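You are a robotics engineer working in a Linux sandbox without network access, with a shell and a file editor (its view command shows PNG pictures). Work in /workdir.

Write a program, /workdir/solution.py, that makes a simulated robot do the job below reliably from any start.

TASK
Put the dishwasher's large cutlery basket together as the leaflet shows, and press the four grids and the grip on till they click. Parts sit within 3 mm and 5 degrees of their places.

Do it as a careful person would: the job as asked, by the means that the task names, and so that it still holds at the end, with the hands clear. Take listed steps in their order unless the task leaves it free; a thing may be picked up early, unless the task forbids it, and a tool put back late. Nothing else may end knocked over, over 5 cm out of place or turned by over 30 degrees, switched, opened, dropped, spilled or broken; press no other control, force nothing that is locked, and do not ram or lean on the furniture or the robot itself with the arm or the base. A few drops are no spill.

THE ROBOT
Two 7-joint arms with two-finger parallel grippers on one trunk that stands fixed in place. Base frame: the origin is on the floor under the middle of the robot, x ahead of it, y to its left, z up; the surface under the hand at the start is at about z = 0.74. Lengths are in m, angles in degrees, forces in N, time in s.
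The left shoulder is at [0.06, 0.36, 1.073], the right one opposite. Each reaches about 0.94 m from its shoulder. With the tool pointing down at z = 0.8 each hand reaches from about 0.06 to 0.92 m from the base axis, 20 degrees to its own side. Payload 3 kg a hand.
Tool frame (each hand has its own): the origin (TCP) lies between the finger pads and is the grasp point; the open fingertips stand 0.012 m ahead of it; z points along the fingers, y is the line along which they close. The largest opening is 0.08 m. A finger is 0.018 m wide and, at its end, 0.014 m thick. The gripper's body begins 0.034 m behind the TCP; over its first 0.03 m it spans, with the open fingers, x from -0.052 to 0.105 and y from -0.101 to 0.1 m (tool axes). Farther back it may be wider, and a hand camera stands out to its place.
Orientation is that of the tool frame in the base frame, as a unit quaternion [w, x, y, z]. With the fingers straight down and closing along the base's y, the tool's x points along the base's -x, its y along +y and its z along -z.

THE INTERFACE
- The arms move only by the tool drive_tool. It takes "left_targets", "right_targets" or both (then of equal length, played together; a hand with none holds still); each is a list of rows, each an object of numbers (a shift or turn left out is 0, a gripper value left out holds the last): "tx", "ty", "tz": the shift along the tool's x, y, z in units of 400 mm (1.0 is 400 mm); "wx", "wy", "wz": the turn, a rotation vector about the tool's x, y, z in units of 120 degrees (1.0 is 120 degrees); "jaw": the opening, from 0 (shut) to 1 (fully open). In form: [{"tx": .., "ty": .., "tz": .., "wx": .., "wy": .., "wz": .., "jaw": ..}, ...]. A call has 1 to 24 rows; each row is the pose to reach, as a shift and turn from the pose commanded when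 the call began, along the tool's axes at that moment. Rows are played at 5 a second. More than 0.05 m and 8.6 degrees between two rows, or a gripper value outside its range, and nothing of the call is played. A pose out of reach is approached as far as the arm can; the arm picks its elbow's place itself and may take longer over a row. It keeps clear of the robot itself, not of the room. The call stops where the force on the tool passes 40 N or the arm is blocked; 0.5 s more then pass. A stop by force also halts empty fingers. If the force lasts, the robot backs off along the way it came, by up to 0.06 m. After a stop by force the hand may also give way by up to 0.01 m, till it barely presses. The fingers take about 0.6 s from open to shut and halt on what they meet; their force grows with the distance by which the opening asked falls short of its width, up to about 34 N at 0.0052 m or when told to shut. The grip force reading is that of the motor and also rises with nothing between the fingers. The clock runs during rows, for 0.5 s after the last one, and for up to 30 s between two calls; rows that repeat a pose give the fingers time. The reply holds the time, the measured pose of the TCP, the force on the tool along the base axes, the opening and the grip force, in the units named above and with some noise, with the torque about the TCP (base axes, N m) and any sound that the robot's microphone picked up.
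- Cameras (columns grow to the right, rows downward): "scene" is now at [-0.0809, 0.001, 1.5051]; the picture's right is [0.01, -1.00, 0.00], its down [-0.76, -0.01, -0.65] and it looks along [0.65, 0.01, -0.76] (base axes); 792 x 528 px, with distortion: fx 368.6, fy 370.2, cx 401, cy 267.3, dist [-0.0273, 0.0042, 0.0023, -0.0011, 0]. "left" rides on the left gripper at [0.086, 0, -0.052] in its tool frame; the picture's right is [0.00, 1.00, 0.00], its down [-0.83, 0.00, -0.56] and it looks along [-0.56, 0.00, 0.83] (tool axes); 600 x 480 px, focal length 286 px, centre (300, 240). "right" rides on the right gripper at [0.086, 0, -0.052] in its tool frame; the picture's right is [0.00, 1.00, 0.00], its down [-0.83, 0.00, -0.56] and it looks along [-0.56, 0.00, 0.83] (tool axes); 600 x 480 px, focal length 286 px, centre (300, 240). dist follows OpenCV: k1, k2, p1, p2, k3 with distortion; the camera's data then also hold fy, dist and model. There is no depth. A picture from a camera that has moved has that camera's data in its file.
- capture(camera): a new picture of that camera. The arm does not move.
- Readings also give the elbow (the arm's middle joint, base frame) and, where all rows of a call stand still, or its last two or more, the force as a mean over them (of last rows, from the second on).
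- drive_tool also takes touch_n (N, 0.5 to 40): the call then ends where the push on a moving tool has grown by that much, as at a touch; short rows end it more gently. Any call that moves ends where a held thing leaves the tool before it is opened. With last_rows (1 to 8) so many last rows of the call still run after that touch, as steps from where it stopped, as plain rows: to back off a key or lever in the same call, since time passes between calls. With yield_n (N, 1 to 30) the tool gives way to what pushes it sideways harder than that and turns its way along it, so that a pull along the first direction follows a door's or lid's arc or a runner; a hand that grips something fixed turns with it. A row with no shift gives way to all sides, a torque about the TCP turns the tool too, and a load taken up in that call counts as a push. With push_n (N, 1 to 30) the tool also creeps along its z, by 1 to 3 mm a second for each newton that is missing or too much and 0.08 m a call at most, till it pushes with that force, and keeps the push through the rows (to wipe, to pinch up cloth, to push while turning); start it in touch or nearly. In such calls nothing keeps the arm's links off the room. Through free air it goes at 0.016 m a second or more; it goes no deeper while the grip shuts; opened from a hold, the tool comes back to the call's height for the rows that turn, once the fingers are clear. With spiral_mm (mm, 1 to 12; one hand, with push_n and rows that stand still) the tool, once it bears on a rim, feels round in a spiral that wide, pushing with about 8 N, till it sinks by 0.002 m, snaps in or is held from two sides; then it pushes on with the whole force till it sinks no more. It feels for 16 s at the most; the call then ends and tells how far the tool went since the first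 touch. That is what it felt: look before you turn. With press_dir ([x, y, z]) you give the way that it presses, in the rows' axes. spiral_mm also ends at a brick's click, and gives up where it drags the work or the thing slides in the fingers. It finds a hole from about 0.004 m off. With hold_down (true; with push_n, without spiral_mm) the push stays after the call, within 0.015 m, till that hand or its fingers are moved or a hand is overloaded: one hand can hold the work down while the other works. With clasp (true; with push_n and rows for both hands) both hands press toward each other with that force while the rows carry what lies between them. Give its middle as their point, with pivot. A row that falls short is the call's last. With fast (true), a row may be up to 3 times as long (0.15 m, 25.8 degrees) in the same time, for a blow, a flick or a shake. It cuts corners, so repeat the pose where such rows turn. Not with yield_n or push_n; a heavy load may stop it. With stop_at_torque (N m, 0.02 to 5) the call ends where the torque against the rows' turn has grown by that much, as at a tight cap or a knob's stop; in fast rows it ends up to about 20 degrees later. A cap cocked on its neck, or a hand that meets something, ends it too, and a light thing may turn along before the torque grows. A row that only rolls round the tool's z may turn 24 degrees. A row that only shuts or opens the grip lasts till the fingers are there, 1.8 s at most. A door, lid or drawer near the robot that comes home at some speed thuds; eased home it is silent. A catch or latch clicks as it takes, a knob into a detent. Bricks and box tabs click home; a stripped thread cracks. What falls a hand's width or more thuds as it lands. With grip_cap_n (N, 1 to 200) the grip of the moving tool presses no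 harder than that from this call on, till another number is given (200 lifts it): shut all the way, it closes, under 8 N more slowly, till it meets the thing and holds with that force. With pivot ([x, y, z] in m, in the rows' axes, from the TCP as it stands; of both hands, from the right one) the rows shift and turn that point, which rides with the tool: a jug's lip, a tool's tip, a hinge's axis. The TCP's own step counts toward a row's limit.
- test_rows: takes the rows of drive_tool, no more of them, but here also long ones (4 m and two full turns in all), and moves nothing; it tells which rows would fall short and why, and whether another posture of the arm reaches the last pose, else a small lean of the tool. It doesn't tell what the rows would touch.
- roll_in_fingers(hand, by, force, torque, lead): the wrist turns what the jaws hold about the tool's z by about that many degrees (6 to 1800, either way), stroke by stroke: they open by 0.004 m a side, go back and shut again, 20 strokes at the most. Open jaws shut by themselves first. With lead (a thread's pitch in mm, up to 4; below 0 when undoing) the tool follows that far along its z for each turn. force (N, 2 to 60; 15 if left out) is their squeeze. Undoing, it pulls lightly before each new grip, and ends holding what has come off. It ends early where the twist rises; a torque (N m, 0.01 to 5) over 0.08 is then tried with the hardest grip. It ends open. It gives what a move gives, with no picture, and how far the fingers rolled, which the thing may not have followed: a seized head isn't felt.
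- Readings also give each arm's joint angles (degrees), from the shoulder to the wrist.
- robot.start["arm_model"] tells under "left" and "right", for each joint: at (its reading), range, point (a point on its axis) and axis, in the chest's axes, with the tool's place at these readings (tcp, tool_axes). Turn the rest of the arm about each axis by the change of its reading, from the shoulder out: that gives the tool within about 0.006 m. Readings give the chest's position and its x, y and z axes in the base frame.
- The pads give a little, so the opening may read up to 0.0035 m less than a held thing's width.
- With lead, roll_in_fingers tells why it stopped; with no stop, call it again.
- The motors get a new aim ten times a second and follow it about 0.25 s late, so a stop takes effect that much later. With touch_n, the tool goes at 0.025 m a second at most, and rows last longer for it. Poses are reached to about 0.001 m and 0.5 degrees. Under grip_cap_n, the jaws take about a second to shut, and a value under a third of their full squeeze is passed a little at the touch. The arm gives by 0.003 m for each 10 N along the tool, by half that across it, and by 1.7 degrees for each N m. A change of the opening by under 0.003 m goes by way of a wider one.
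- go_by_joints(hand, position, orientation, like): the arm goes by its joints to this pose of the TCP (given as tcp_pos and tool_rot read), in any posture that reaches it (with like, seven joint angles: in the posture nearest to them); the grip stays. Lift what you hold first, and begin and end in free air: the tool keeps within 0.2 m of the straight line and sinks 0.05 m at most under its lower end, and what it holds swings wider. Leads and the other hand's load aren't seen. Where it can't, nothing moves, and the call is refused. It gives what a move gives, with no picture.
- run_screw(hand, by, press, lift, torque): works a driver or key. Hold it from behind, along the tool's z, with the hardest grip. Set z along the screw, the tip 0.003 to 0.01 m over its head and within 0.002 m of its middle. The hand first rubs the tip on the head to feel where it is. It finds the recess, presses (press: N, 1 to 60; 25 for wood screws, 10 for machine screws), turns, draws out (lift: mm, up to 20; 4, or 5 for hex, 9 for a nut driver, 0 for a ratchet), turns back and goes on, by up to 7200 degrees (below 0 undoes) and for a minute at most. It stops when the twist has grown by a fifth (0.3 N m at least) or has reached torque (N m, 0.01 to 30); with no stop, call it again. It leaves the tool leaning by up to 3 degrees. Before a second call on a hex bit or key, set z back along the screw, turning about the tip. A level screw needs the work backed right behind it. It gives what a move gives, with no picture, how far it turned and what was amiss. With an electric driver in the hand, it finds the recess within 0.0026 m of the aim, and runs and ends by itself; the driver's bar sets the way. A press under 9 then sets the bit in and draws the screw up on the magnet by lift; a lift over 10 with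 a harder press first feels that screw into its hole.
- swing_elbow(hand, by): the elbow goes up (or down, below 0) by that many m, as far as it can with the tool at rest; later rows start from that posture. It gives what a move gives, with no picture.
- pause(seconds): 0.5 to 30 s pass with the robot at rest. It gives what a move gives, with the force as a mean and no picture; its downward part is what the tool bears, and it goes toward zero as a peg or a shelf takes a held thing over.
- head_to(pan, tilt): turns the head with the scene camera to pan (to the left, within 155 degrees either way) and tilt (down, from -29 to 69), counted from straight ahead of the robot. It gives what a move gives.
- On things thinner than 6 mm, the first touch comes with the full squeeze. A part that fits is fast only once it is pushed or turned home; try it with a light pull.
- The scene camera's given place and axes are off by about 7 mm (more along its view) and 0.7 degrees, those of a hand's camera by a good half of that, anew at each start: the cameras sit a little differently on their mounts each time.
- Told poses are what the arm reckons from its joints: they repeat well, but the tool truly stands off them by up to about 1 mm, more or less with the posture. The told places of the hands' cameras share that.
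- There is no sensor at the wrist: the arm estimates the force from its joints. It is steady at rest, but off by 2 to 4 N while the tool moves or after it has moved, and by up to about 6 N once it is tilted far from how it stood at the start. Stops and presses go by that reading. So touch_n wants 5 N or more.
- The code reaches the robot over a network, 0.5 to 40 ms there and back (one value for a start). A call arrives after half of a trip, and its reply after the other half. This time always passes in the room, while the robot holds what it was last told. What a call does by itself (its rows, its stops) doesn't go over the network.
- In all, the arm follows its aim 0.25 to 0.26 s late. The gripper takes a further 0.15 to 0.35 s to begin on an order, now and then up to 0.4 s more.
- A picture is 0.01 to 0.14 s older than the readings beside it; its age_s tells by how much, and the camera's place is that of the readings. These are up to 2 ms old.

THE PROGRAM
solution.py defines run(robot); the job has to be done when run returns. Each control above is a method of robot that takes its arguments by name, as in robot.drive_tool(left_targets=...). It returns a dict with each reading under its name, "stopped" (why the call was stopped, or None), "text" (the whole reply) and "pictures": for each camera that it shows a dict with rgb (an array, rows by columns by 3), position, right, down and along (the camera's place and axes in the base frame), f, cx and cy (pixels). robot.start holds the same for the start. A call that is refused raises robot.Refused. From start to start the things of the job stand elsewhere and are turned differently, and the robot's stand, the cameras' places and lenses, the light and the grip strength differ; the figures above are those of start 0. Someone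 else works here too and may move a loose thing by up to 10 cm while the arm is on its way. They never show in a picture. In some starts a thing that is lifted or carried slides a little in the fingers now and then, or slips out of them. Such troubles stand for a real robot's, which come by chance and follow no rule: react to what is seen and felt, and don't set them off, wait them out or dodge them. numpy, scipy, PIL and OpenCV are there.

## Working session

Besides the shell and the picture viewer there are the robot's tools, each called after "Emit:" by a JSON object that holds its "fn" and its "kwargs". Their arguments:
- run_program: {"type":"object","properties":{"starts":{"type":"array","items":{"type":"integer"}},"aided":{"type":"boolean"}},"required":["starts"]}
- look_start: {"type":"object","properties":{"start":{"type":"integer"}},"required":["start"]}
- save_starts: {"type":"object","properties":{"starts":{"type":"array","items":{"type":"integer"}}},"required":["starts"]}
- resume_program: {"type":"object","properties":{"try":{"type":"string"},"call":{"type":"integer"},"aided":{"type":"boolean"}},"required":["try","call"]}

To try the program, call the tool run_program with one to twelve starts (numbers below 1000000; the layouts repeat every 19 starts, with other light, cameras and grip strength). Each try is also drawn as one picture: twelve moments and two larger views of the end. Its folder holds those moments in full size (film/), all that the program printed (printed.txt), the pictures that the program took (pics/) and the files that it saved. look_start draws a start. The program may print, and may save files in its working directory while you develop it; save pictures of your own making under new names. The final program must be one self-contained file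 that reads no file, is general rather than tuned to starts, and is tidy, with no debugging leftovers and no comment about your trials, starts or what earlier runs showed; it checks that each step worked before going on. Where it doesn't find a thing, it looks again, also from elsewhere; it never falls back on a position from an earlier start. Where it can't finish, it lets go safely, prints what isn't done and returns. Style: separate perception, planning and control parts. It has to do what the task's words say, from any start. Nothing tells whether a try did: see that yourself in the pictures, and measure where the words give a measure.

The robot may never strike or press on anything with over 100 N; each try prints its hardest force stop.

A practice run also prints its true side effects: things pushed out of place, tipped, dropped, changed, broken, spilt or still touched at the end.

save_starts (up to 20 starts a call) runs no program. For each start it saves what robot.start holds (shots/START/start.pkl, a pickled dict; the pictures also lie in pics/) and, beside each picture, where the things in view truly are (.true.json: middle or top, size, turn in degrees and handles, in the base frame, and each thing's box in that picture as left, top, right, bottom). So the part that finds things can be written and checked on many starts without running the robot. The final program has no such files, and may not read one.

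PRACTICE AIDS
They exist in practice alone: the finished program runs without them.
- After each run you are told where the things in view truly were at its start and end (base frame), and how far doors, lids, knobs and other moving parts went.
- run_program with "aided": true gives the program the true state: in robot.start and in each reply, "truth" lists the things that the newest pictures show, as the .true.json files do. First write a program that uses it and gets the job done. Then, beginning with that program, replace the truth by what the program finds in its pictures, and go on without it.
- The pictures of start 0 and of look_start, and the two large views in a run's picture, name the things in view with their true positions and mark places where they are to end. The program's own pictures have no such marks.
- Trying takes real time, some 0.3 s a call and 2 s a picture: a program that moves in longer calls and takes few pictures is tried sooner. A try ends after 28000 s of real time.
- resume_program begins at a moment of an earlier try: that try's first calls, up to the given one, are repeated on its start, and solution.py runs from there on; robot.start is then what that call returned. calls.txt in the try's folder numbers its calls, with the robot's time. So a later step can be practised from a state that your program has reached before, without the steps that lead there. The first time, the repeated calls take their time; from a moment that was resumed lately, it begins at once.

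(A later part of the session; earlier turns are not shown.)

```bash
cd /workdir/dev; cat p0_head.py p1_shapes.py
```

```text
import functools
import itertools

import cv2
import numpy as np
from scipy.spatial import cKDTree
from scipy.spatial.transform import Rotation

MM = 0.001
DEG = np.pi / 180


# ======================================================================================
# Geometry: poses are 4 x 4 matrices, lengths in m, angles in degrees unless told otherwise
# ======================================================================================

def shift(x=0.0, y=0.0, z=0.0):
    pose = np.eye(4)
    pose[:3, 3] = x, y, z
    return pose


def turn(axis, degrees):
    pose = np.eye(4)
    pose[:3, :3] = Rotation.from_euler(axis, degrees, degrees=True).as_matrix()
    return pose


def inverse(pose):
    return np.linalg.inv(pose)


def apply(pose, points):
    return np.asarray(points) @ pose[:3, :3].T + pose[:3, 3]


def from_vector(vector):
    """The pose for a shift and a rotation vector (radians)."""
    pose = shift(*vector[:3])
    pose[:3, :3] = Rotation.from_rotvec(vector[3:]).as_matrix()
    return pose


def to_vector(pose):
    return np.r_[pose[:3, 3], Rotation.from_matrix(pose[:3, :3]).as_rotvec()]


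def apart(a, b):
    """Distance and angle between two poses."""
    vector = to_vector(inverse(a) @ b)
    return np.linalg.norm(vector[:3]), np.linalg.norm(vector[3:]) / DEG


def raised(pose, height):
    return shift(z=height) @ pose


def yaw_of(pose):
    return np.arctan2(pose[1, 0], pose[0, 0]) / DEG


def lean_of(pose):
    return np.arccos(np.clip(pose[2, 2], -1, 1)) / DEG


def spread(mm, degrees):
    """Standard deviations of a pose, along and about its own axes."""
    return np.r_[np.broadcast_to(mm, 3) * MM, np.broadcast_to(degrees, 3) * DEG]


# ======================================================================================
# The parts. Sizes in mm; each frame has x along the part and z up
# ======================================================================================

class Shape:
    """A union of boxes, with points sampled along its convex edges."""

    def __init__(self, boxes=(), tone=None, spacing=4.0, plain=(), lowest=-np.inf, top=np.inf):
        """Boxes are (x0, x1, y0, y1, z0, z1); plain ones hide things but give no edge points.

        Edges count from the height `lowest` up, where they stand against the background; from the
        height `top` up they also count where they show by their shading alone.
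        """
        self.boxes = np.sort(np.reshape(list(boxes) + list(plain), (-1, 3, 2)), axis=2).transpose(0, 2, 1) * MM
        self.bounds = np.array([self.boxes[:, 0].min(axis=0), self.boxes[:, 1].max(axis=0)])
        self.corners = np.array([corner for box in self.boxes for corner in itertools.product(*box.T)])
        self.tone = tone
        points, tangents, faces = [np.zeros((0, 3))], [np.zeros((0, 3))], [np.zeros((0, 2, 3))]
        for box, axis, i, j in itertools.product(self.boxes[:len(boxes)], range(3), (0, 1), (0, 1)):
            u, v = (axis + 1) % 3, (axis + 2) % 3
            length = box[1, axis] - box[0, axis]
            count = max(1, round(length / (spacing * MM)))
            line = np.zeros((count, 3))
            line[:, axis] = box[0, axis] + (np.arange(count) + 0.5) * length / count
            line[:, u], line[:, v] = box[i, u], box[j, v]
            first, second, along = np.eye(3)[u] * (2 * i - 1), np.eye(3)[v] * (2 * j - 1), np.eye(3)[axis]
            line = line[line[:, 2] >= lowest * MM]
            for a, b, c in itertools.product((-1, 1), (-1, 1), (-6, 6)):
                if (a, b) != (-1, -1):
                    line = line[self.distance(line + 0.1 * MM * (a * first + b * second + c * along)) > 0]
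            points.append(line)
            tangents.append(np.tile(along, (len(line), 1)))
            faces.append(np.tile([first, second], (len(line), 1, 1)))
        self.points, self.tangents, self.faces = map(np.concatenate, (points, tangents, faces))
        self.creases = self.points[:, 2] >= top * MM
        self.outward = self.faces.sum(axis=1)
        self.outward[self.creases & (self.outward[:, 2] > 0), 2] = 0

    def distance(self, points):
        """How far each point is from the shape; 0 inside it."""
        gaps = np.maximum(np.maximum(self.boxes[:, 0] - points[:, None], points[:, None] - self.boxes[:, 1]), 0)
        return np.sqrt(np.min(np.sum(gaps ** 2, axis=2), axis=1))

    def skin(self, spacing):
        """Points all over the boxes' faces."""
        faces = []
        for low, high in self.boxes:
            ticks = [np.linspace(a, b, int(np.ceil((b - a) / spacing)) + 1) for a, b in zip(low, high)]
            block = np.stack(np.meshgrid(*ticks), axis=-1).reshape(-1, 3)
            faces.append(block[np.any((block == low) | (block == high), axis=1)])
        return np.concatenate(faces)


def bars(low, high, windows, border, bar=3.0):
    """Spans of the frame and the bars of a row of equal windows."""
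    first, last = np.broadcast_to(border, 2)
    pitch = (high - low - first - last + bar) / windows
    inner = [low + first + k * pitch for k in range(1, windows)]
    return [(low, low + first)] + [(end - bar, end) for end in inner] + [(high - last, high)]


def lattice(xs, ys, zs):
    """Boxes of a panel with windows, from its bars' spans along each axis (one span: its thickness)."""
    spans = [xs, ys, zs]
    whole = [(each[0][0], each[-1][1]) for each in spans]
    return [sum(whole[:axis] + [span] + whole[axis + 1:], ())
            for axis in range(3) if len(spans[axis]) > 1 for span in spans[axis]]


def mirrored(boxes):
    """The boxes with their mirror images in x and in y."""
    images = {tuple(np.sort(np.reshape(box, (3, 2)) * [[x], [y], [1]]).ravel())
              for box in boxes for x in (1, -1) for y in (1, -1)}
    return sorted(images)


class Kind:
    """A sort of thing: its detailed shape, a plain hull to search and to steer by, and how it is fitted.

    `tips` is the height on the part that the fingertips reach down to, `width` what they close on, and
    `depth` how far the part travels from its first touch with the basket to its seat.
    """

    def __init__(self, name, shape, hull, tips=0.0, width=0.0, depth=0.0, clicks=False):
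        self.name, self.shape, self.hull, self.clicks = name, shape, hull, clicks
        self.tips, self.width, self.depth = tips * MM, width * MM, depth * MM
        self.middle = hull.bounds.mean(axis=0)
        self.skin = hull.skin(8 * MM)


def make_basket():
    rows = bars(0, 92, 4, (9, 6.8), 2.6)
    side = lattice(bars(-112, 112, 24, 6.1, 2.6), [(61, 64)], rows)
    end = lattice([(109, 112)], bars(-61, 61, 13, 5.8, 2.6), rows)
    floor = [(-109, 109, -61, 61, 0, 4)]
    ribs = [(31.7, 35, 56, 61, 4, 91.9), (39, 42.3, 56, 61, 4, 91.9), (104, 109, 2.5, 5.8, 4, 91.9)]
    shape = Shape(mirrored(side + end), "grey", 5, floor + mirrored(ribs), lowest=20, top=91)
    return Kind("basket", shape, Shape([(-112, 112, -64, 64, 0, 92)], "dark", 9))


def make_wall():
    panel = lattice(bars(-108.5, 108.5, 23, 6, 2.8), [(-2, 2)], bars(0, 88, 4, 6, 2.8))
    handle = [(24.5, 31.5, -2.4, 2.4, 88, 118), (-31.5, 31.5, -2.4, 2.4, 118, 128)]
    ribs = [(31.7, 35, -7, 7, 0, 87.9), (39, 42.3, -7, 7, 0, 87.9)]
    shape = Shape(panel + mirrored(handle), "dark", 4, mirrored(ribs), top=87)
    hull = Shape([(-108.5, 108.5, -2, 2, 0, 88)] + mirrored(handle), "dark", 8)
    return Kind("handle wall", shape, hull, tips=112, width=4, depth=88)


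def make_divider():
    panel = lattice(bars(-29.1, 29.1, 5, 6.2, 3.4), [(-1.55, 1.55)], bars(0, 88, 4, (5.5, 6.2), 3.4))
    hull = Shape([(-29.1, 29.1, -1.5, 1.5, 0, 88)], "white", 5)
    return Kind("divider", Shape(panel, "white", 3, top=87), hull, tips=72, width=3, depth=88)


def make_grid():
    plate = lattice(bars(-37, 37, 4, 5, 3.1), bars(-30.5, 30.5, 4, 5, 3.1), [(8, 11)])
    fin = [(-15, 15, -2.5, 2.5, 11, 25)]
    skirts = mirrored([(31.5, 34, -12, 12, 0, 8), (-15.5, 15.5, 25.5, 28, 0, 8)])
    shape = Shape(plate, "orange", 2.5, fin + skirts, lowest=10.9, top=10.9)
    hull = Shape([(-37, 37, -30.5, 30.5, 8, 11)], "orange", 5, fin + [(-32, 32, -26, 26, 0, 8)])
    return Kind("grid", shape, hull, tips=14, width=5, depth=8, clicks=True)


def make_grip():
    block = [(-36.3, 36.3, -7, 7, 0, 16)]
    shape, hull = Shape(block, "orange", 1.5), Shape(block, "orange", 3)
    return Kind("grip", shape, hull, tips=4.5, width=14, depth=10, clicks=True)


def make_leaflet():
    """Its board, which leans back; the frame's z runs up along it."""
    board = [(-210, 210, 0, 2, 0, 301)]
    return Kind("leaflet", Shape(board, "white", 8), Shape(board, "white", 15))


BASKET, WALL, DIVIDER, GRID, GRIP, LEAFLET = (
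    make() for make in (make_basket, make_wall, make_divider, make_grid, make_grip, make_leaflet))

TABLE = 0.74
TRAY_FLOOR = 4 * MM
TALLEST = 0.14              # nothing but the leaflet stands higher above the table
LEAFLET_LEAN = turn("x", -30)

# The leaflet's steps: each part with its seat in the basket's frame
STEPS = [(WALL, shift(z=4 * MM)),
         *[(DIVIDER, shift(x * 37 * MM, y * 31.5 * MM, 4 * MM) @ turn("z", 90)) for x in (-1, 1) for y in (-1, 1)],
         *[(GRID, shift(x * 73.8 * MM, y * 31.5 * MM, 84 * MM)) for x in (-1, 1) for y in (-1, 1)],
         (GRIP, shift(z=122 * MM))]

# The hand in the tool's frame
CAMERA = shift(0.0866, 0, -0.052) @ turn("y", -34.18) @ turn("z", 90)
PALM = Shape(plain=[(-32, 32, -103, 103, -105, -35), (-52, 60, -30, 30, -120, -55), (60, 108, -22, 22, -90, -32),
                    (-65, 65, -65, 65, -300, -120)])
WIDE = 0.08


@functools.lru_cache(maxsize=64)
def fingers(gap):
    """The two fingers in the tool's frame, a little larger than they are."""
    inner = gap / MM / 2 - 1.5
    boxes = [(-11, 11, inner, inner + 18, -14, 13), (-14, 14, inner + 4, inner + 30, -45, -14)]
    return Shape(plain=mirrored(boxes))
```

```bash
cd /workdir/dev; cat p2_vision.py
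```

```text
# ======================================================================================
# Perception: fitting the models' edges to pictures
# ======================================================================================

TONES = {"orange": (1, -0.5, -0.5), "grey": (1, 0, -1), "dark": (0, -0.3, -0.7), "white": (0.6, 0.4, 0)}
DULL = ("grey", "dark")


class Estimate:
    """A pose that a fit may adjust, held by a prior."""

    def __init__(self, pose, sigma=None):
        self.pose = self.prior = pose
        self.sigma = sigma
        self.error = sigma      # standard deviations after a fit


class Body:
    """A shape that rides on an estimate. If that has no sigma, it only hides what lies behind it."""

    def __init__(self, shape, estimate):
        self.shape, self.estimate = shape, estimate
        self.support = 0.0      # share of its visible edge points that the pictures bear out
        self.count = 0          # their number

    @property
    def pose(self):
        return self.estimate.pose

    @property
    def merit(self):
        return self.support * self.count


class Picture:
    """A camera picture with its told pose, the camera's mounting error and the arm's own."""

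    def __init__(self, data, mount, blinds=()):
        self.rgb = data["rgb"]
        self.focal = np.array([data["f"], data.get("fy", data["f"])])
        self.centre = np.array([data["cx"], data["cy"]]) - 0.5
        self.dist = np.asarray(data.get("dist", np.zeros(5)), float)
        self.told = shift(*data["position"])
        axes = np.c_[data["right"], data["down"], data["along"]]
        self.told[:3, :3] = Rotation.from_matrix(axes).as_matrix()
        self.mount = mount
        self.sway = Estimate(np.eye(4))
        self.blinds = list(blinds)
        self._layers = {}

    @property
    def pose(self):
        return self.told @ self.sway.pose @ self.mount.pose

    def project(self, points):
        """Pixels of points in the base frame, and whether they lie in the picture."""
        local = apply(inverse(self.pose), points)
        depth = np.maximum(local[:, 2:], 1e-4)
        flat = local[:, :2] / depth
        if self.dist.any():
            k1, k2, p1, p2, _ = self.dist
            x, y = flat.T
            r2 = np.minimum(x * x + y * y, 3.0)
            gain = 1 + k1 * r2 + k2 * r2 * r2
            flat = np.c_[x * gain + 2 * p1 * x * y + p2 * (r2 + 2 * x * x),
                         y * gain + p1 * (r2 + 2 * y * y) + 2 * p2 * x * y]
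        pixels = flat * self.focal + self.centre
        limit = np.array(self.rgb.shape[1::-1]) - 5
        return pixels, (local[:, 2] > 0.01) & np.all((pixels > 4) & (pixels < limit), axis=1)

    def layer(self, tone, blur=0.6):
        """The picture as one channel in which a part of that tone is brighter than its background."""
        if (tone, blur) not in self._layers:
            mixed = self.rgb.astype(np.float32) @ np.float32(TONES[tone])
            self._layers[tone, blur] = cv2.GaussianBlur(mixed, (0, 0), blur)
        return self._layers[tone, blur]


def sample(image, pixels, method=cv2.INTER_CUBIC):
    """Values of an image at an array of sub-pixel places."""
    pixels = pixels.astype(np.float32)
    return cv2.remap(image, pixels[..., 0], pixels[..., 1], method, borderMode=cv2.BORDER_REPLICATE)


def ray_hits(body, eye, points):
    """For the rays from the eye through the points: is the body met before them, and behind them?"""
    back = inverse(body.pose)
    origin = apply(back, eye).astype(np.float32)
    rays = (apply(back, points) - origin).astype(np.float32)
    slopes = 1 / np.where(np.abs(rays) < 1e-9, np.float32(1e-9), rays)

    def spans(boxes, slopes):
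        enter, leave = 0, np.inf
        for axis in range(3):
            low = slopes[:, axis, None] * (boxes[:, 0, axis] - origin[axis])
            high = slopes[:, axis, None] * (boxes[:, 1, axis] - origin[axis])
            enter, leave = np.maximum(enter, np.minimum(low, high)), np.minimum(leave, np.maximum(low, high))
        return enter, enter < leave

    before, behind = np.zeros((2, len(points)), bool)
    near = np.flatnonzero(spans(body.shape.bounds[None].astype(np.float32), slopes)[1])
    enter, hit = spans(body.shape.boxes.astype(np.float32), slopes[near])
    before[near] = np.any(hit & (enter < 1), axis=1)
    behind[near] = np.any(hit & (enter >= 1), axis=1)
    return before, behind


class Outline:
    """The edge points of a body that a picture can show."""

    def __init__(self, picture, body, others):
        self.picture, self.body = picture, body
        shape, eye = body.shape, picture.pose[:3, 3]
        sight = apply(inverse(body.pose), eye) - shape.points
        sight /= np.linalg.norm(sight, axis=1, keepdims=True)
        facing = np.einsum("nkj,nj->nk", shape.faces, sight)
        rim = facing.min(axis=1) <= 0
        pixels, inside = picture.project(apply(body.pose, shape.points))
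        lengthwise = np.abs(np.sum(shape.tangents * sight, axis=1)) > 0.97
        index = np.flatnonzero(inside & (facing.max(axis=1) > 0) & ~lengthwise & (rim | shape.creases))
        probes = apply(body.pose, shape.points[index] + 0.1 * MM * shape.faces[index].sum(axis=1))
        hidden, backed = ray_hits(body, eye, probes)
        on_white = np.zeros(len(index), bool)
        for other in itertools.chain(others, picture.blinds):
            if other is not body:
                before, behind = ray_hits(other, eye, probes)
                hidden |= before
                if shape.tone in DULL and other.shape.tone == "white":
                    on_white |= behind
                elif other.shape.tone == shape.tone or (shape.tone in DULL and other.shape.tone):
                    backed |= behind
        keep = ~hidden & (shape.creases[index] | ~backed)
        signed = (rim[index] & ~backed) | (shape.creases[index] & (shape.tone == "orange"))
        self.index, self.free, self.on_white = index[keep], signed[keep], on_white[keep]
        self.locate()
        self.room = self._room()

    def locate(self):
        """Project the points, with the normals that lead out of the body in the picture."""
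        shape, pose = self.body.shape, self.body.pose
        points = shape.points[self.index]
        self.pixels = self.picture.project(apply(pose, points))[0]
        along = self.picture.project(apply(pose, points + MM * shape.tangents[self.index]))[0] - self.pixels
        out = self.picture.project(apply(pose, points + MM * shape.outward[self.index]))[0] - self.pixels
        normals = np.c_[along[:, 1], -along[:, 0]] / np.linalg.norm(along, axis=1, keepdims=True)
        self.normals = normals * np.where(np.sum(normals * out, axis=1) < 0, -1, 1)[:, None]

    def _room(self):
        """How far one may look from each point without meeting a like edge; 0 where edges merge."""
        room = np.where(self.free, np.inf, 2.0)
        if len(room):
            i, j = cKDTree(self.pixels).query_pairs(12, output_type="ndarray").T
            i, j = np.r_[i, j], np.r_[j, i]
            gap = np.abs(np.sum((self.pixels[j] - self.pixels[i]) * self.normals[i], axis=1))
            alike = np.sum(self.normals[i] * self.normals[j], axis=1)
            rival = (gap > 0.5) & (alike > 0.9) & self.free[j] & self.free[i]
            np.minimum.at(room, i[rival], np.maximum(0.6 * gap[rival], 2.0))
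            merged = (gap > 0.3) & (gap < 2.0) & (np.abs(alike) > 0.97) & (self.free[j] | ~self.free[i])
            room[i[merged]] = 0
        return room

    def match(self, reach):
        """Look along each normal for the edge. Sets where it was found and how much it counts."""
        self.locate()
        self.found, self.weights = self.pixels, np.zeros(len(self.index))
        if not len(self.index):
            return
        steps = np.arange(-reach - 1.0, reach + 1.01, 0.5)
        places = self.pixels[:, None] + steps[None, :, None] * self.normals[:, None]
        tone, shade = (sample(self.picture.layer(name), places) for name in (self.body.shape.tone, "white"))
        tone = np.where(self.on_white[:, None], -shade, tone)
        slope = np.where(self.free[:, None], tone[:, :-2] - tone[:, 2:], np.abs(shade[:, :-2] - shade[:, 2:]))
        left, middle, right = slope[:, :-2], slope[:, 1:-1], slope[:, 2:]
        peaks = (middle >= left) & (middle > right) & (middle > 0)
        merit = np.where(peaks, middle * np.exp(-0.5 * (steps[2:-2] / (0.7 * reach)) ** 2), 0)
        rows, best = np.arange(len(merit)), merit.argmax(axis=1)
        left, middle, right = left[rows, best], middle[rows, best], right[rows, best]
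        fine = 0.25 * (left - right) / np.minimum(left - 2 * middle + right, -1e-6)
        self.found = self.pixels + (steps[2:-2][best] + np.clip(fine, -0.5, 0.5))[:, None] * self.normals
        usable = (merit[rows, best] > 0) & (self.room >= reach)
        self.weights = np.where(usable, np.clip((middle - 1.0) / 5.0, 0, 1), 0)

    def misses(self):
        """Distances in pixels from the projected edges out to the found ones."""
        points = apply(self.body.pose, self.body.shape.points[self.index])
        return np.sum((self.found - self.picture.project(points)[0]) * self.normals, axis=1)

    def slopes(self):
        """How the projected edges move with the body, the camera's mount and the arm's sway."""
        picture, points = self.picture, self.body.shape.points[self.index]
        to_camera = inverse(picture.pose) @ self.body.estimate.pose
        local = apply(to_camera, points)
        gain = self.normals * picture.focal / local[:, 2:]
        pull = np.c_[gain, -np.sum(gain * local[:, :2], axis=1) / local[:, 2]]
        on_body, on_arm = pull @ to_camera[:3, :3], pull @ picture.mount.pose[:3, :3].T
        return [(self.body.estimate, np.c_[on_body, np.cross(points, on_body)]),
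                (picture.mount, -np.c_[pull, np.cross(local, pull)]),
                (picture.sway, -np.c_[on_arm, np.cross(apply(picture.mount.pose, local), on_arm)])]


EDGE_NOISE = 0.6    # pixels; more than the true scatter, as neighbouring points err alike


def fit(pictures, bodies, reaches=(6, 4, 3, 2, 1.5)):
    """Adjust every estimate that has a sigma until the bodies' edges meet those in the pictures."""
    fitted = [body for body in bodies if body.estimate.sigma is not None]
    free = [body.estimate for body in fitted] + [e for picture in pictures for e in (picture.sway, picture.mount)]
    slots = {}
    for estimate in free:
        if estimate.sigma is not None and estimate not in slots:
            slots[estimate] = np.arange(6) + 6 * len(slots)
    size = 6 * len(slots) + len(pictures) * len(fitted)
    swell = np.zeros(size - 6 * len(slots))     # the blur makes bright things look larger
    for stage, reach in enumerate(reaches):
        if stage in (0, len(reaches) - 2):
            outlines = [Outline(picture, body, bodies) for picture in pictures for body in fitted]
        for outline in outlines:
            outline.match(reach)
        for _ in range(3):
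            normal, push = np.zeros((size, size)), np.zeros(size)
            for number, outline in enumerate(outlines):
                miss = outline.misses() - swell[number] * outline.free
                weights = outline.weights / (1 + (miss / (0.25 * reach)) ** 2) ** 2 / EDGE_NOISE ** 2
                parts = [(slots[owner], slope) for owner, slope in outline.slopes() if owner in slots]
                parts.append(([6 * len(slots) + number], outline.free[:, None]))
                columns, slope = np.concatenate([p[0] for p in parts]), np.hstack([p[1] for p in parts])
                normal[np.ix_(columns, columns)] += slope.T @ (slope * weights[:, None])
                push[columns] += slope.T @ (miss * weights)
            sigma = np.concatenate([estimate.sigma for estimate in slots] + [np.full(len(swell), 0.3)])
            strain = np.concatenate([to_vector(inverse(e.prior) @ e.pose) for e in slots] + [swell])
            normal += np.diag(sigma ** -2.0)
            step = np.linalg.solve(normal, push - strain / sigma ** 2)
            for estimate, columns in slots.items():
                estimate.pose = estimate.pose @ from_vector(step[columns])
            swell += step[6 * len(slots):]
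    errors = np.sqrt(np.diag(np.linalg.inv(normal)))
    for outline, amount in zip(outlines, swell):
        outline.left_over = outline.misses() - amount * outline.free
        outline.good = (np.abs(outline.left_over) < 0.6) & (outline.weights > 0.2)
    for body in fitted:
        good = np.concatenate([outline.good[outline.room > 0] for outline in outlines if outline.body is body])
        body.count, body.support = int(good.sum()), good.sum() / max(len(good), 1)
    for estimate, columns in slots.items():
        estimate.error = errors[columns]
    return outlines


# --------------------------------------------------------------------------------------
# Searching: trying a shape at many places and turns on a level
# --------------------------------------------------------------------------------------

CONTRAST = {"orange": 40.0, "grey": 12.0, "dark": 20.0, "white": 35.0}


def scan(picture, shape, pose, frame, radius, step, turns, others=()):
    """Score a pose's shifts along a frame's x and y, and turns about its z, by the contrast of its outline.

    Returns the best score and pose for each turn, the best first.
    """
    ticks = np.arange(-radius, radius + step / 2, step)
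    shifts = np.array([(x, y, 0) for x in ticks for y in ticks]) @ frame[:3, :3].T
    to_camera = inverse(picture.pose)
    width = 0.7 * step * picture.focal[0] / np.linalg.norm(pose[:3, 3] - picture.pose[:3, 3])
    layer = picture.layer(shape.tone, max(0.6, round(0.6 * width * 2) / 2))
    moves = (shifts @ to_camera[:3, :3].T).astype(np.float32)
    results = []
    for angle in turns:
        turned = frame @ turn("z", angle) @ inverse(frame) @ pose
        outline = Outline(picture, Body(shape, Estimate(turned)), others)
        chosen = np.flatnonzero(outline.free & (outline.room > 0))
        chosen = chosen[::1 + len(chosen) // 250]
        if len(chosen) < 12:
            continue
        local = apply(to_camera @ turned, shape.points[outline.index[chosen]]).astype(np.float32) + moves[:, None]
        pixels = local[..., :2] / np.maximum(local[..., 2:], 0.01) * np.float32(picture.focal) + picture.centre
        across = outline.normals[chosen] * max(width, 1.0)
        contrast = sample(layer, pixels - across, cv2.INTER_LINEAR) - sample(layer, pixels + across, cv2.INTER_LINEAR)
        inside = np.all((pixels > 0) & (pixels < picture.rgb.shape[1::-1]), axis=2)
        scores = np.sum(np.tanh(contrast / CONTRAST[shape.tone]) * inside, axis=1) / (len(chosen) + 10)
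        results.append((scores.max(), shift(*shifts[scores.argmax()]) @ turned))
    return sorted(results, key=lambda result: -result[0])


def upright_at(pose):
    """The frame in which a thing on the table shifts and turns."""
    return shift(*pose[:3, 3])


def pin_down(picture, kind, pose, sigma, others, frame=None):
    """Fit a thing to a picture, from a pose that is a few millimetres and degrees off."""
    frame = upright_at(pose) if frame is None else frame
    nearer = scan(picture, kind.shape, pose, frame, 6 * MM, MM, np.linspace(-4, 4, 7), others)
    body = Body(kind.shape, Estimate(nearer[0][1] if nearer else pose, sigma))
    fit([picture], [body, *others])
    return body


def track(picture, kind, pose, sigma, others, frame=None):
    """Fit a thing that is either where it was thought to be, or up to some 2 cm and 20 degrees from there."""
    stayed = Body(kind.shape, Estimate(pose, sigma))
    fit([picture], [stayed, *others])
    bodies = [stayed, pin_down(picture, kind, pose, sigma, others, frame)]
    coarse = scan(picture, kind.hull, pose, upright_at(pose) if frame is None else frame,
                  0.021, 3 * MM, np.arange(-20, 21, 4), others)
    bodies += [pin_down(picture, kind, start, sigma, others, frame) for _, start in coarse[:1]]
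    return max(bodies, key=lambda body: body.merit * (1.1 if body is stayed else 1.0))


def search(picture, kind, rest, centres, yaws, radius, count):
    """The likeliest poses of a thing that rests like `rest` within a radius of any of the centres."""
    results = []
    for x, y in centres:
        if picture.project([[x, y, rest[2, 3]]])[1][0]:
            results += scan(picture, kind.hull, shift(x, y) @ rest, shift(x, y), radius, 5 * MM, yaws)
    chosen = []
    for score, pose in sorted(results, key=lambda result: -result[0]):
        distinct = all(np.linalg.norm((pose - other)[:3, 3]) > 0.02 for other in chosen)
        if score > 0.15 and len(chosen) < count and distinct:
            chosen.append(pose)
    return chosen


def orange_spots(picture):
    """Middles of the orange patches in a picture, taken to lie on the table."""
    colour = cv2.GaussianBlur(picture.rgb.astype(np.float32), (0, 0), 0.8)
    redness = colour @ np.float32((1, -1, 0)) / (colour.sum(axis=2) + 30)
    mask = cv2.morphologyEx((redness > 0.17).astype(np.uint8), cv2.MORPH_CLOSE, np.ones((5, 5)))
    _, _, stats, middles = cv2.connectedComponentsWithStats(mask)
    spots = []
    for area, middle in zip(stats[1:, cv2.CC_STAT_AREA], middles[1:]):
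        ray = picture.pose[:3, :3] @ np.r_[(middle - picture.centre) / picture.focal, 1]
        depth = (TABLE + 0.012 - picture.pose[2, 3]) / min(ray[2], -0.01)
        if area * (depth / picture.focal[0]) ** 2 > 2e-4 and depth < 1.2:
            spots.append((picture.pose[:3, 3] + depth * ray)[:2])
    return spots
```

```bash
cd /workdir/dev; cat p3_scene.py p4_planning.py
```

```text
# --------------------------------------------------------------------------------------
# The scene: what is known about the things on the table, and how pictures change it
# --------------------------------------------------------------------------------------

CELLS = np.array([(x, y) for x in np.arange(0.25, 1.0, 0.1) for y in np.arange(-0.7, 0.75, 0.1)])
STANDING = spread((4, 4, 1), (0.2, 0.2, 3))
IN_FINGERS = spread((3, 1, 3), (1, 3, 1))
OTHER_ARM = spread(1.5, 0.25)


class Thing:
    def __init__(self, kind, pose):
        self.kind, self.pose = kind, pose

    def body(self, sigma=None):
        return Body(self.kind.shape, Estimate(self.pose, sigma))

    @property
    def middle(self):
        return apply(self.pose, self.kind.middle)

    def overlaps(self, other):
        return any(a.kind.hull.distance(apply(inverse(a.pose), b.middle[None]))[0] < 0.025
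                   for a, b in ((self, other), (other, self)))


def levelled(pose):
    return shift(pose[0, 3], pose[1, 3], TABLE) @ turn("z", yaw_of(pose))


def looseness(kind):
    """How far a thing may differ from the way in which it was taken to rest."""
    if kind is BASKET:
        return spread((5, 5, 3), (0.5, 0.5, 3))
    return spread((5, 5, 3), 6 if kind.clicks else (1.5, 1.5, 3))


class Scene:
    def __init__(self):
        self.basket = self.leaflet = None
        self.loose = []         # parts that are still to be fitted
        self.fitted = []        # (kind, seat) of those in the basket

    def contents(self):
        return [Thing(kind, self.basket.pose @ seat) for kind, seat in self.fitted] if self.basket else []

    def things(self, *without):
        everything = [self.basket, self.leaflet, *self.loose, *self.contents()]
        return [thing for thing in everything if thing is not None and thing not in without]

    def screens(self, *without):
        """Bodies that only hide what is behind them."""
        return [thing.body() for thing in self.things(*without)]

    def cloud(self, *without):
        """Points all over the things, for the hands to keep away from."""
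        return np.concatenate([apply(thing.pose, thing.kind.skin) for thing in self.things(*without)] + [np.zeros((1, 3))])

    def detect(self, picture, kind):
        """Things of a kind that a picture seems to show and that aren't known yet, the likeliest first."""
        eye, rest, yaws = picture.pose[:3, 3], shift(z=TABLE + TRAY_FLOOR / 2), np.arange(0, 180, 5)
        centres, radius = [cell for cell in CELLS if np.linalg.norm(np.r_[cell, TABLE] - eye) < 0.8], 0.05
        if kind is LEAFLET:
            rest, yaws = rest @ LEAFLET_LEAN, np.arange(-129, -50, 3)
        if kind.shape.tone == "orange":
            centres, radius = [spot for spot in orange_spots(picture) if not self._screened(eye, spot)], 0.025
        known, screens = self.things(), self.screens()
        starts = search(picture, kind, rest, centres, yaws, radius, 16 if kind in (DIVIDER, GRID) else 5)
        bodies = [pin_down(picture, kind, start, looseness(kind), screens) for start in starts
                  if not any(Thing(kind, start).overlaps(thing) for thing in known)]
        found = []
        for body in sorted(bodies, key=lambda body: -body.merit):
            thing = Thing(kind, body.pose)
            if body.support > 0.4 and body.count > 40 and not any(thing.overlaps(other) for other in known + found):
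                thing.merit = body.merit
                found.append(thing)
        return [thing for thing in found if thing.merit > 0.4 * found[0].merit]

    def _screened(self, eye, spot):
        """Is this place on the table hidden by the leaflet or the basket?"""
        hulls = [Body(thing.kind.hull, Estimate(thing.pose)) for thing in (self.leaflet, self.basket) if thing]
        return any(ray_hits(hull, eye, np.r_[spot, TABLE][None])[0][0] for hull in hulls)

    def confirm(self, thing, pictures):
        """Measure a loose part in close pictures. Tells whether it is there."""
        screens = self.screens(thing)
        body = track(pictures[0], thing.kind, thing.pose, looseness(thing.kind), screens)
        body.estimate.prior = body.pose
        fit(pictures, [body, *screens])
        if body.support > 0.5 and body.count > 80:
            thing.pose = body.pose
            return True
        return False

    def _track_basket(self, picture, extra=()):
        contents = [thing.body() for thing in self.contents()]
        screens = [thing.body() for thing in (self.leaflet, *self.loose) if thing] + contents + list(extra)
        return track(picture, BASKET, self.basket.pose, looseness(BASKET), screens)

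    def sees_basket(self, picture):
        body = self._track_basket(picture)
        picture.basket = body.pose
        if body.support > 0.45 and body.count > 150:
            self.basket.pose = levelled(body.pose)
            return True
        return False

    def calibrate(self, pictures):
        """Find how the hands' cameras truly sit, from pictures in which `sees_basket` found the basket."""
        for picture in pictures:
            seen_from = self.basket.pose @ inverse(picture.basket) @ picture.pose
            picture.sway = Estimate(np.eye(4), spread(0.5, 0.07))
            picture.sway.pose = inverse(picture.told) @ seen_from @ inverse(picture.mount.pose)
        basket = self.basket.body(spread((10, 10, 0.5), (0.05, 0.05, 5)))
        fit(pictures, [basket, *self.screens(self.basket)], (2, 2, 2, 1.5))
        if basket.support > 0.45 and all(np.all(np.abs(to_vector(p.sway.pose)) < spread(2.5, 0.4)) for p in pictures):
            self.basket.pose = levelled(basket.pose)
            return True
        return False

    def gauge(self, pictures, part, tool):
        """Measure a held part and the basket together, as the arm that holds it (first picture) sees them.

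        Returns the basket's pose, or None if either isn't seen well.
        """
        for picture in pictures[1:]:
            picture.sway.sigma = OTHER_ARM
        view = pictures[-1]
        held = track(view, part.kind, part.pose, IN_FINGERS, self.screens(), tool @ turn("x", 90))
        basket = self._track_basket(view, [Body(part.kind.shape, Estimate(held.pose))])
        held.estimate.prior = squeezed(tool, held.pose)
        basket.estimate.prior, basket.estimate.sigma = levelled(basket.pose), STANDING
        self.basket.pose = levelled(basket.pose)
        fit(pictures, [basket, held, *self.screens(self.basket)])
        if min(basket.support, held.support) < 0.4 or min(basket.count, held.count) < 60:
            return None
        part.pose, self.basket.pose = held.pose, levelled(basket.pose)
        return basket.pose

    def offset_from_seat(self, pictures, kind, seat):
        """How a part sits, counted from its seat; None if it isn't seen there."""
        for picture in pictures[1:]:
            picture.sway.sigma = OTHER_ARM
        basket, screens = self.basket.body(STANDING), self.screens(self.basket)
        fit(pictures, [basket, Thing(kind, basket.pose @ seat).body(), *screens])
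        for picture in pictures:
            picture.sway.sigma = None
        bodies = [Thing(kind, raised(basket.pose @ seat, height)).body(spread((1, 1, 2), 1))
                  for height in (0, 0.004, 0.008, 0.014, 0.02)]
        for body in bodies:
            fit(pictures, [body, Body(BASKET.shape, Estimate(basket.pose)), *screens], (4, 3, 2, 1.5))
        part = max(bodies, key=lambda body: body.support)
        if min(basket.support, part.support) < 0.4 or min(basket.count, part.count) < 30:
            return None
        self.basket.pose = levelled(basket.pose)
        return inverse(basket.pose @ seat) @ part.pose


def squeezed(tool, pose):
    """The nearest pose that the fingers allow a part: its x and z in the plane between them."""
    local = inverse(tool) @ pose
    normal = np.array([0, np.sign(local[1, 1]), 0])
    along = local[:3, 0] * (1, 0, 1) / np.hypot(local[0, 0], local[2, 0])
    local[:3, :3] = np.c_[along, normal, np.cross(along, normal)]
    local[1, 3] = 0
    return tool @ local


# ======================================================================================
# Planning: reach, clearance, routes, viewpoints and grasps
# ======================================================================================

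SIDES = {"left": 1, "right": -1}
DOWN = turn("y", 180)       # fingers down, the camera on the robot's side of them
ARM_GAP = 0.05              # kept between the two arms
LOOK_HEIGHT = 0.06          # of the last look at a part, above its grasp
HOVER = 0.02                # of a held part, above its first touch with the basket


def tool_pose(place, yaw=0.0, pitch=0.0):
    """A tool pose; with a pitch the fingers point away from the camera's side."""
    return shift(*place) @ turn("z", yaw) @ turn("y", -pitch) @ DOWN


def rest_pose(side):
    return tool_pose((0.38, 0.52 * SIDES[side], 1.08), 15 * SIDES[side])


def shoulder(side):
    return np.array([0.06, 0.36 * SIDES[side], 1.073])


def bearing(side, point):
    x, y, _ = point - shoulder(side)
    return np.arctan2(y, x) / DEG


def wrist(side, tool):
    flange = apply(tool, [0, 0, -0.207])
    outward = flange - shoulder(side)
    outward -= tool[:3, 2] * (outward @ tool[:3, 2])
    return flange - 0.088 * outward / np.linalg.norm(outward)


def heading(side, tool):
    """The tool's yaw, in the turn that the last joint allows, and that joint's angle."""
    rotation, base = (tool @ DOWN)[:3, :3], bearing(side, wrist(side, tool))
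    yaw = np.arctan2(rotation[1, 0] - rotation[0, 1], rotation[0, 0] + rotation[1, 1]) / DEG
    joint = (SIDES[side] * (yaw - base) + 225) % 360 - 225
    return base + SIDES[side] * joint, joint


def slack(side, tool):
    """How far a pose lies inside the arm's reach; below 0 outside it."""
    place = wrist(side, tool)
    stretch = np.linalg.norm(place - shoulder(side))
    off_trunk = max(place[0] - 0.17, SIDES[side] * place[1] - 0.3)
    return min(0.712 - stretch, stretch - 0.25, off_trunk, (150 - abs(heading(side, tool)[1] + 45)) * 0.004)


def arm_balls(side, tool):
    """Middles and radii of balls that cover the hand and the forearm."""
    start, end = shoulder(side), wrist(side, tool)
    span = np.linalg.norm(end - start)
    along = (end - start) / span
    up = np.array([0, 0, 1]) - along * along[2]
    ahead = (span ** 2 + 0.327 ** 2 - 0.393 ** 2) / (2 * span)
    elbow = start + along * ahead + up / np.linalg.norm(up) * np.sqrt(max(0.327 ** 2 - ahead ** 2, 0))
    hand = np.array([(0, 30, -10, 35), (0, -30, -10, 35), (0, 65, -70, 55), (0, -65, -70, 55), (0, 0, -70, 55),
                     (85, 0, -55, 35), (0, 0, -145, 65), (0, 0, -225, 70)]) * MM
    return np.r_[apply(tool, hand[:, :3]), np.linspace(end, elbow, 6)], np.r_[hand[:, 3], [0.075] * 6]


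def arm_gap(side, tool, other_tool):
    (mine, my_radii), (its, its_radii) = arm_balls(side, tool), arm_balls(opposite(side), other_tool)
    return np.min(np.linalg.norm(mine[:, None] - its, axis=2) - my_radii[:, None] - its_radii)


def opposite(side):
    return "right" if side == "left" else "left"


def clearance(cloud, tool, fingers_shape=None):
    """The room between the hand and the things, the trays' rims included."""
    near = apply(inverse(tool), cloud)
    near = near[np.all(np.abs(near - (0, 0, -0.12)) < (0.18, 0.18, 0.25), axis=1)]
    shapes = [PALM, fingers_shape] if fingers_shape else [PALM]
    over_rims = apply(tool, PALM.corners)[:, 2].min() - TABLE - 0.015
    return min([over_rims] + [shape.distance(near).min(initial=0.07) for shape in shapes])


def between(side, start, goal, step=0.035):
    """Poses from a start to a goal, in steps that the arm takes, turning the way that the wrist can."""
    yaws = [heading(side, pose)[0] for pose in (start, goal)]
    leans = [to_vector(turn("z", -yaw) @ pose @ DOWN)[3:] for yaw, pose in zip(yaws, (start, goal))]
    ends = np.array([np.r_[pose[:3, 3], yaw * DEG, lean] for pose, yaw, lean in zip((start, goal), yaws, leans)])
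    change = ends[1] - ends[0]
    steps = max(1, int(np.ceil(max(np.linalg.norm(change[:3]) / step, np.linalg.norm(change[3:]) / (7 * DEG)))))
    return [shift(*row[:3]) @ turn("z", row[3] / DEG) @ from_vector(np.r_[0, 0, 0, row[4:]]) @ DOWN
            for row in np.linspace(*ends, steps + 1)[1:]]


def route(side, start, goal, cloud, gap, hang):
    """Poses that lead up, across and down to a goal; `hang` is how far a load reaches below the tool."""
    def lifted(pose, height, pull=0.0):
        inward = (shoulder(side) - pose[:3, 3]) * (1, 1, 0)
        return shift(*inward / np.linalg.norm(inward) * pull) @ raised(pose, max(0, height - pose[2, 3]))

    def room(poses):
        return min(min(clearance(cloud, pose, shape), slack(side, pose) + 0.02) for pose in poses)

    shape, cruise = fingers(gap), TABLE + TALLEST + 0.025 + max(hang, 0.03)
    ways = [[lifted(start, height), lifted(start, height, pull), lifted(goal, height, pull), lifted(goal, height)]
            for pull in (0, 0.08) for height in (cruise, cruise + 0.07)]
    if not hang and np.linalg.norm((goal - start)[:2, 3]) < 0.12:
        ways.insert(0, [])
    enough, routes = min(0.02, room([start, goal]) - 2 * MM), []
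    for way in ways:
        poses = [start]
        for stop in way + [goal]:
            if np.abs(stop - poses[-1]).max() > 1e-4:
                poses += between(side, poses[-1], stop)
        routes.append((room(poses), poses[1:]))
        if routes[-1][0] >= enough:
            return poses[1:]
    return max(routes, key=lambda found: found[0])[1]


def view_of(target, distance, yaw, pitch):
    """The tool pose from which the hand's camera looks straight at a point."""
    camera = tool_pose((0, 0, 0), yaw, pitch) @ CAMERA
    return tool_pose(target - apply(camera, [0, 0, distance]), yaw, pitch)


def viewpoint(side, target, distance, yaws, pitch, cloud, busy=()):
    """The free tool pose nearest to a wished view, clear of the other hand's `busy` poses; None if there is none."""
    def cost(view):
        off = min(abs((view[1] - yaw + 180) % 360 - 180) for yaw in yaws)
        return (off / 25) ** 2 + ((view[0] - distance) / 0.05) ** 2 + ((view[2] - pitch) / 15) ** 2

    views = itertools.product(distance + np.arange(-0.04, 0.21, 0.04), np.arange(-180, 180, 10), range(0, 36, 5))
    shape = fingers(WIDE)
    for view in sorted(views, key=cost):
        tool = view_of(target, *view)
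        if (tool[2, 3] > TABLE + TALLEST + 0.04 and slack(side, tool) > 0.005 and abs(heading(side, tool)[1]) < 110
                and all(arm_gap(side, tool, other) > ARM_GAP + 0.01 for other in busy)
                and clearance(cloud, tool, shape) > 0.04):
            return tool
    return None


def grasps(kind):
    """Tool poses in a part's frame, with their lean in the part's plane."""
    for lean, flip in itertools.product((0, 8, -8, 16, -16, 24, -24), (0, 180)):
        height = kind.tips + 12 * MM * np.cos(lean * DEG) + 9 * MM * np.sin(abs(lean) * DEG)
        yield tool_pose((0, 0, height), flip, lean), lean


def release_height(kind):
    """A divider slides down the last bit by itself, which keeps the palm off the handle."""
    return 0.018 if kind is DIVIDER else 0.0


def ease(side, tool, height, cloud, gap):
    """How well a hand gets to a pose from a height above it: 0 at best, None if it can't."""
    reach = min(slack(side, tool), slack(side, raised(tool, height)))
    room = clearance(cloud, tool, fingers(gap)) if reach > 0 else 0
    if room < 4 * MM:
        return None
    return min(reach / 0.02 - 1, 0) * 20 + min(room / 0.02 - 1, 0) * 20 - abs(heading(side, tool)[1] + 10) / 30


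def ease_of_setting(side, kind, hold, goals, cloud):
    """The best of the goals for a part that the tool holds at `hold` in the part's frame, with its ease."""
    rated = [(ease(side, raised(goal @ hold, release_height(kind)), kind.depth + HOVER, cloud, kind.width + 0.016), goal)
             for goal in goals]
    return max((each for each in rated if each[0] is not None), key=lambda each: each[0], default=(None, None))


def both_ways(pose):
    return [pose, pose @ turn("z", 180)]


def plan_transfer(part, goals, cloud, sides=SIDES):
    """The best hand and grasp to take a part to one of the goals: (merit, side, grasp), or None."""
    plans = []
    for side, (hold, lean) in itertools.product(sides, grasps(part.kind)):
        taking = ease(side, part.pose @ hold, LOOK_HEIGHT + 0.1, cloud, part.kind.width + 0.02)
        setting = None if taking is None else ease_of_setting(side, part.kind, hold, goals, cloud)[0]
        if setting is not None:
            plans.append((taking + setting - abs(lean), side, hold))
    return max(plans, key=lambda plan: plan[0], default=None)


def relay_places(part, goals, cloud):
    """Free places on the table from which a part could go on to a goal, the roomiest first."""
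    tree = cKDTree(cloud[:, :2])
    spots = sorted(itertools.product(np.arange(0.38, 0.7, 0.04), np.arange(-0.24, 0.2, 0.04)),
                   key=lambda spot: abs(spot[0] - 0.48) + abs(spot[1]) - 3 * min(tree.query(spot)[0], 0.13))
    for spot in spots:
        place = shift(*spot, TABLE)
        if tree.query(spot)[0] > 0.07 and plan_transfer(Thing(part.kind, place), goals, cloud):
            yield place
```

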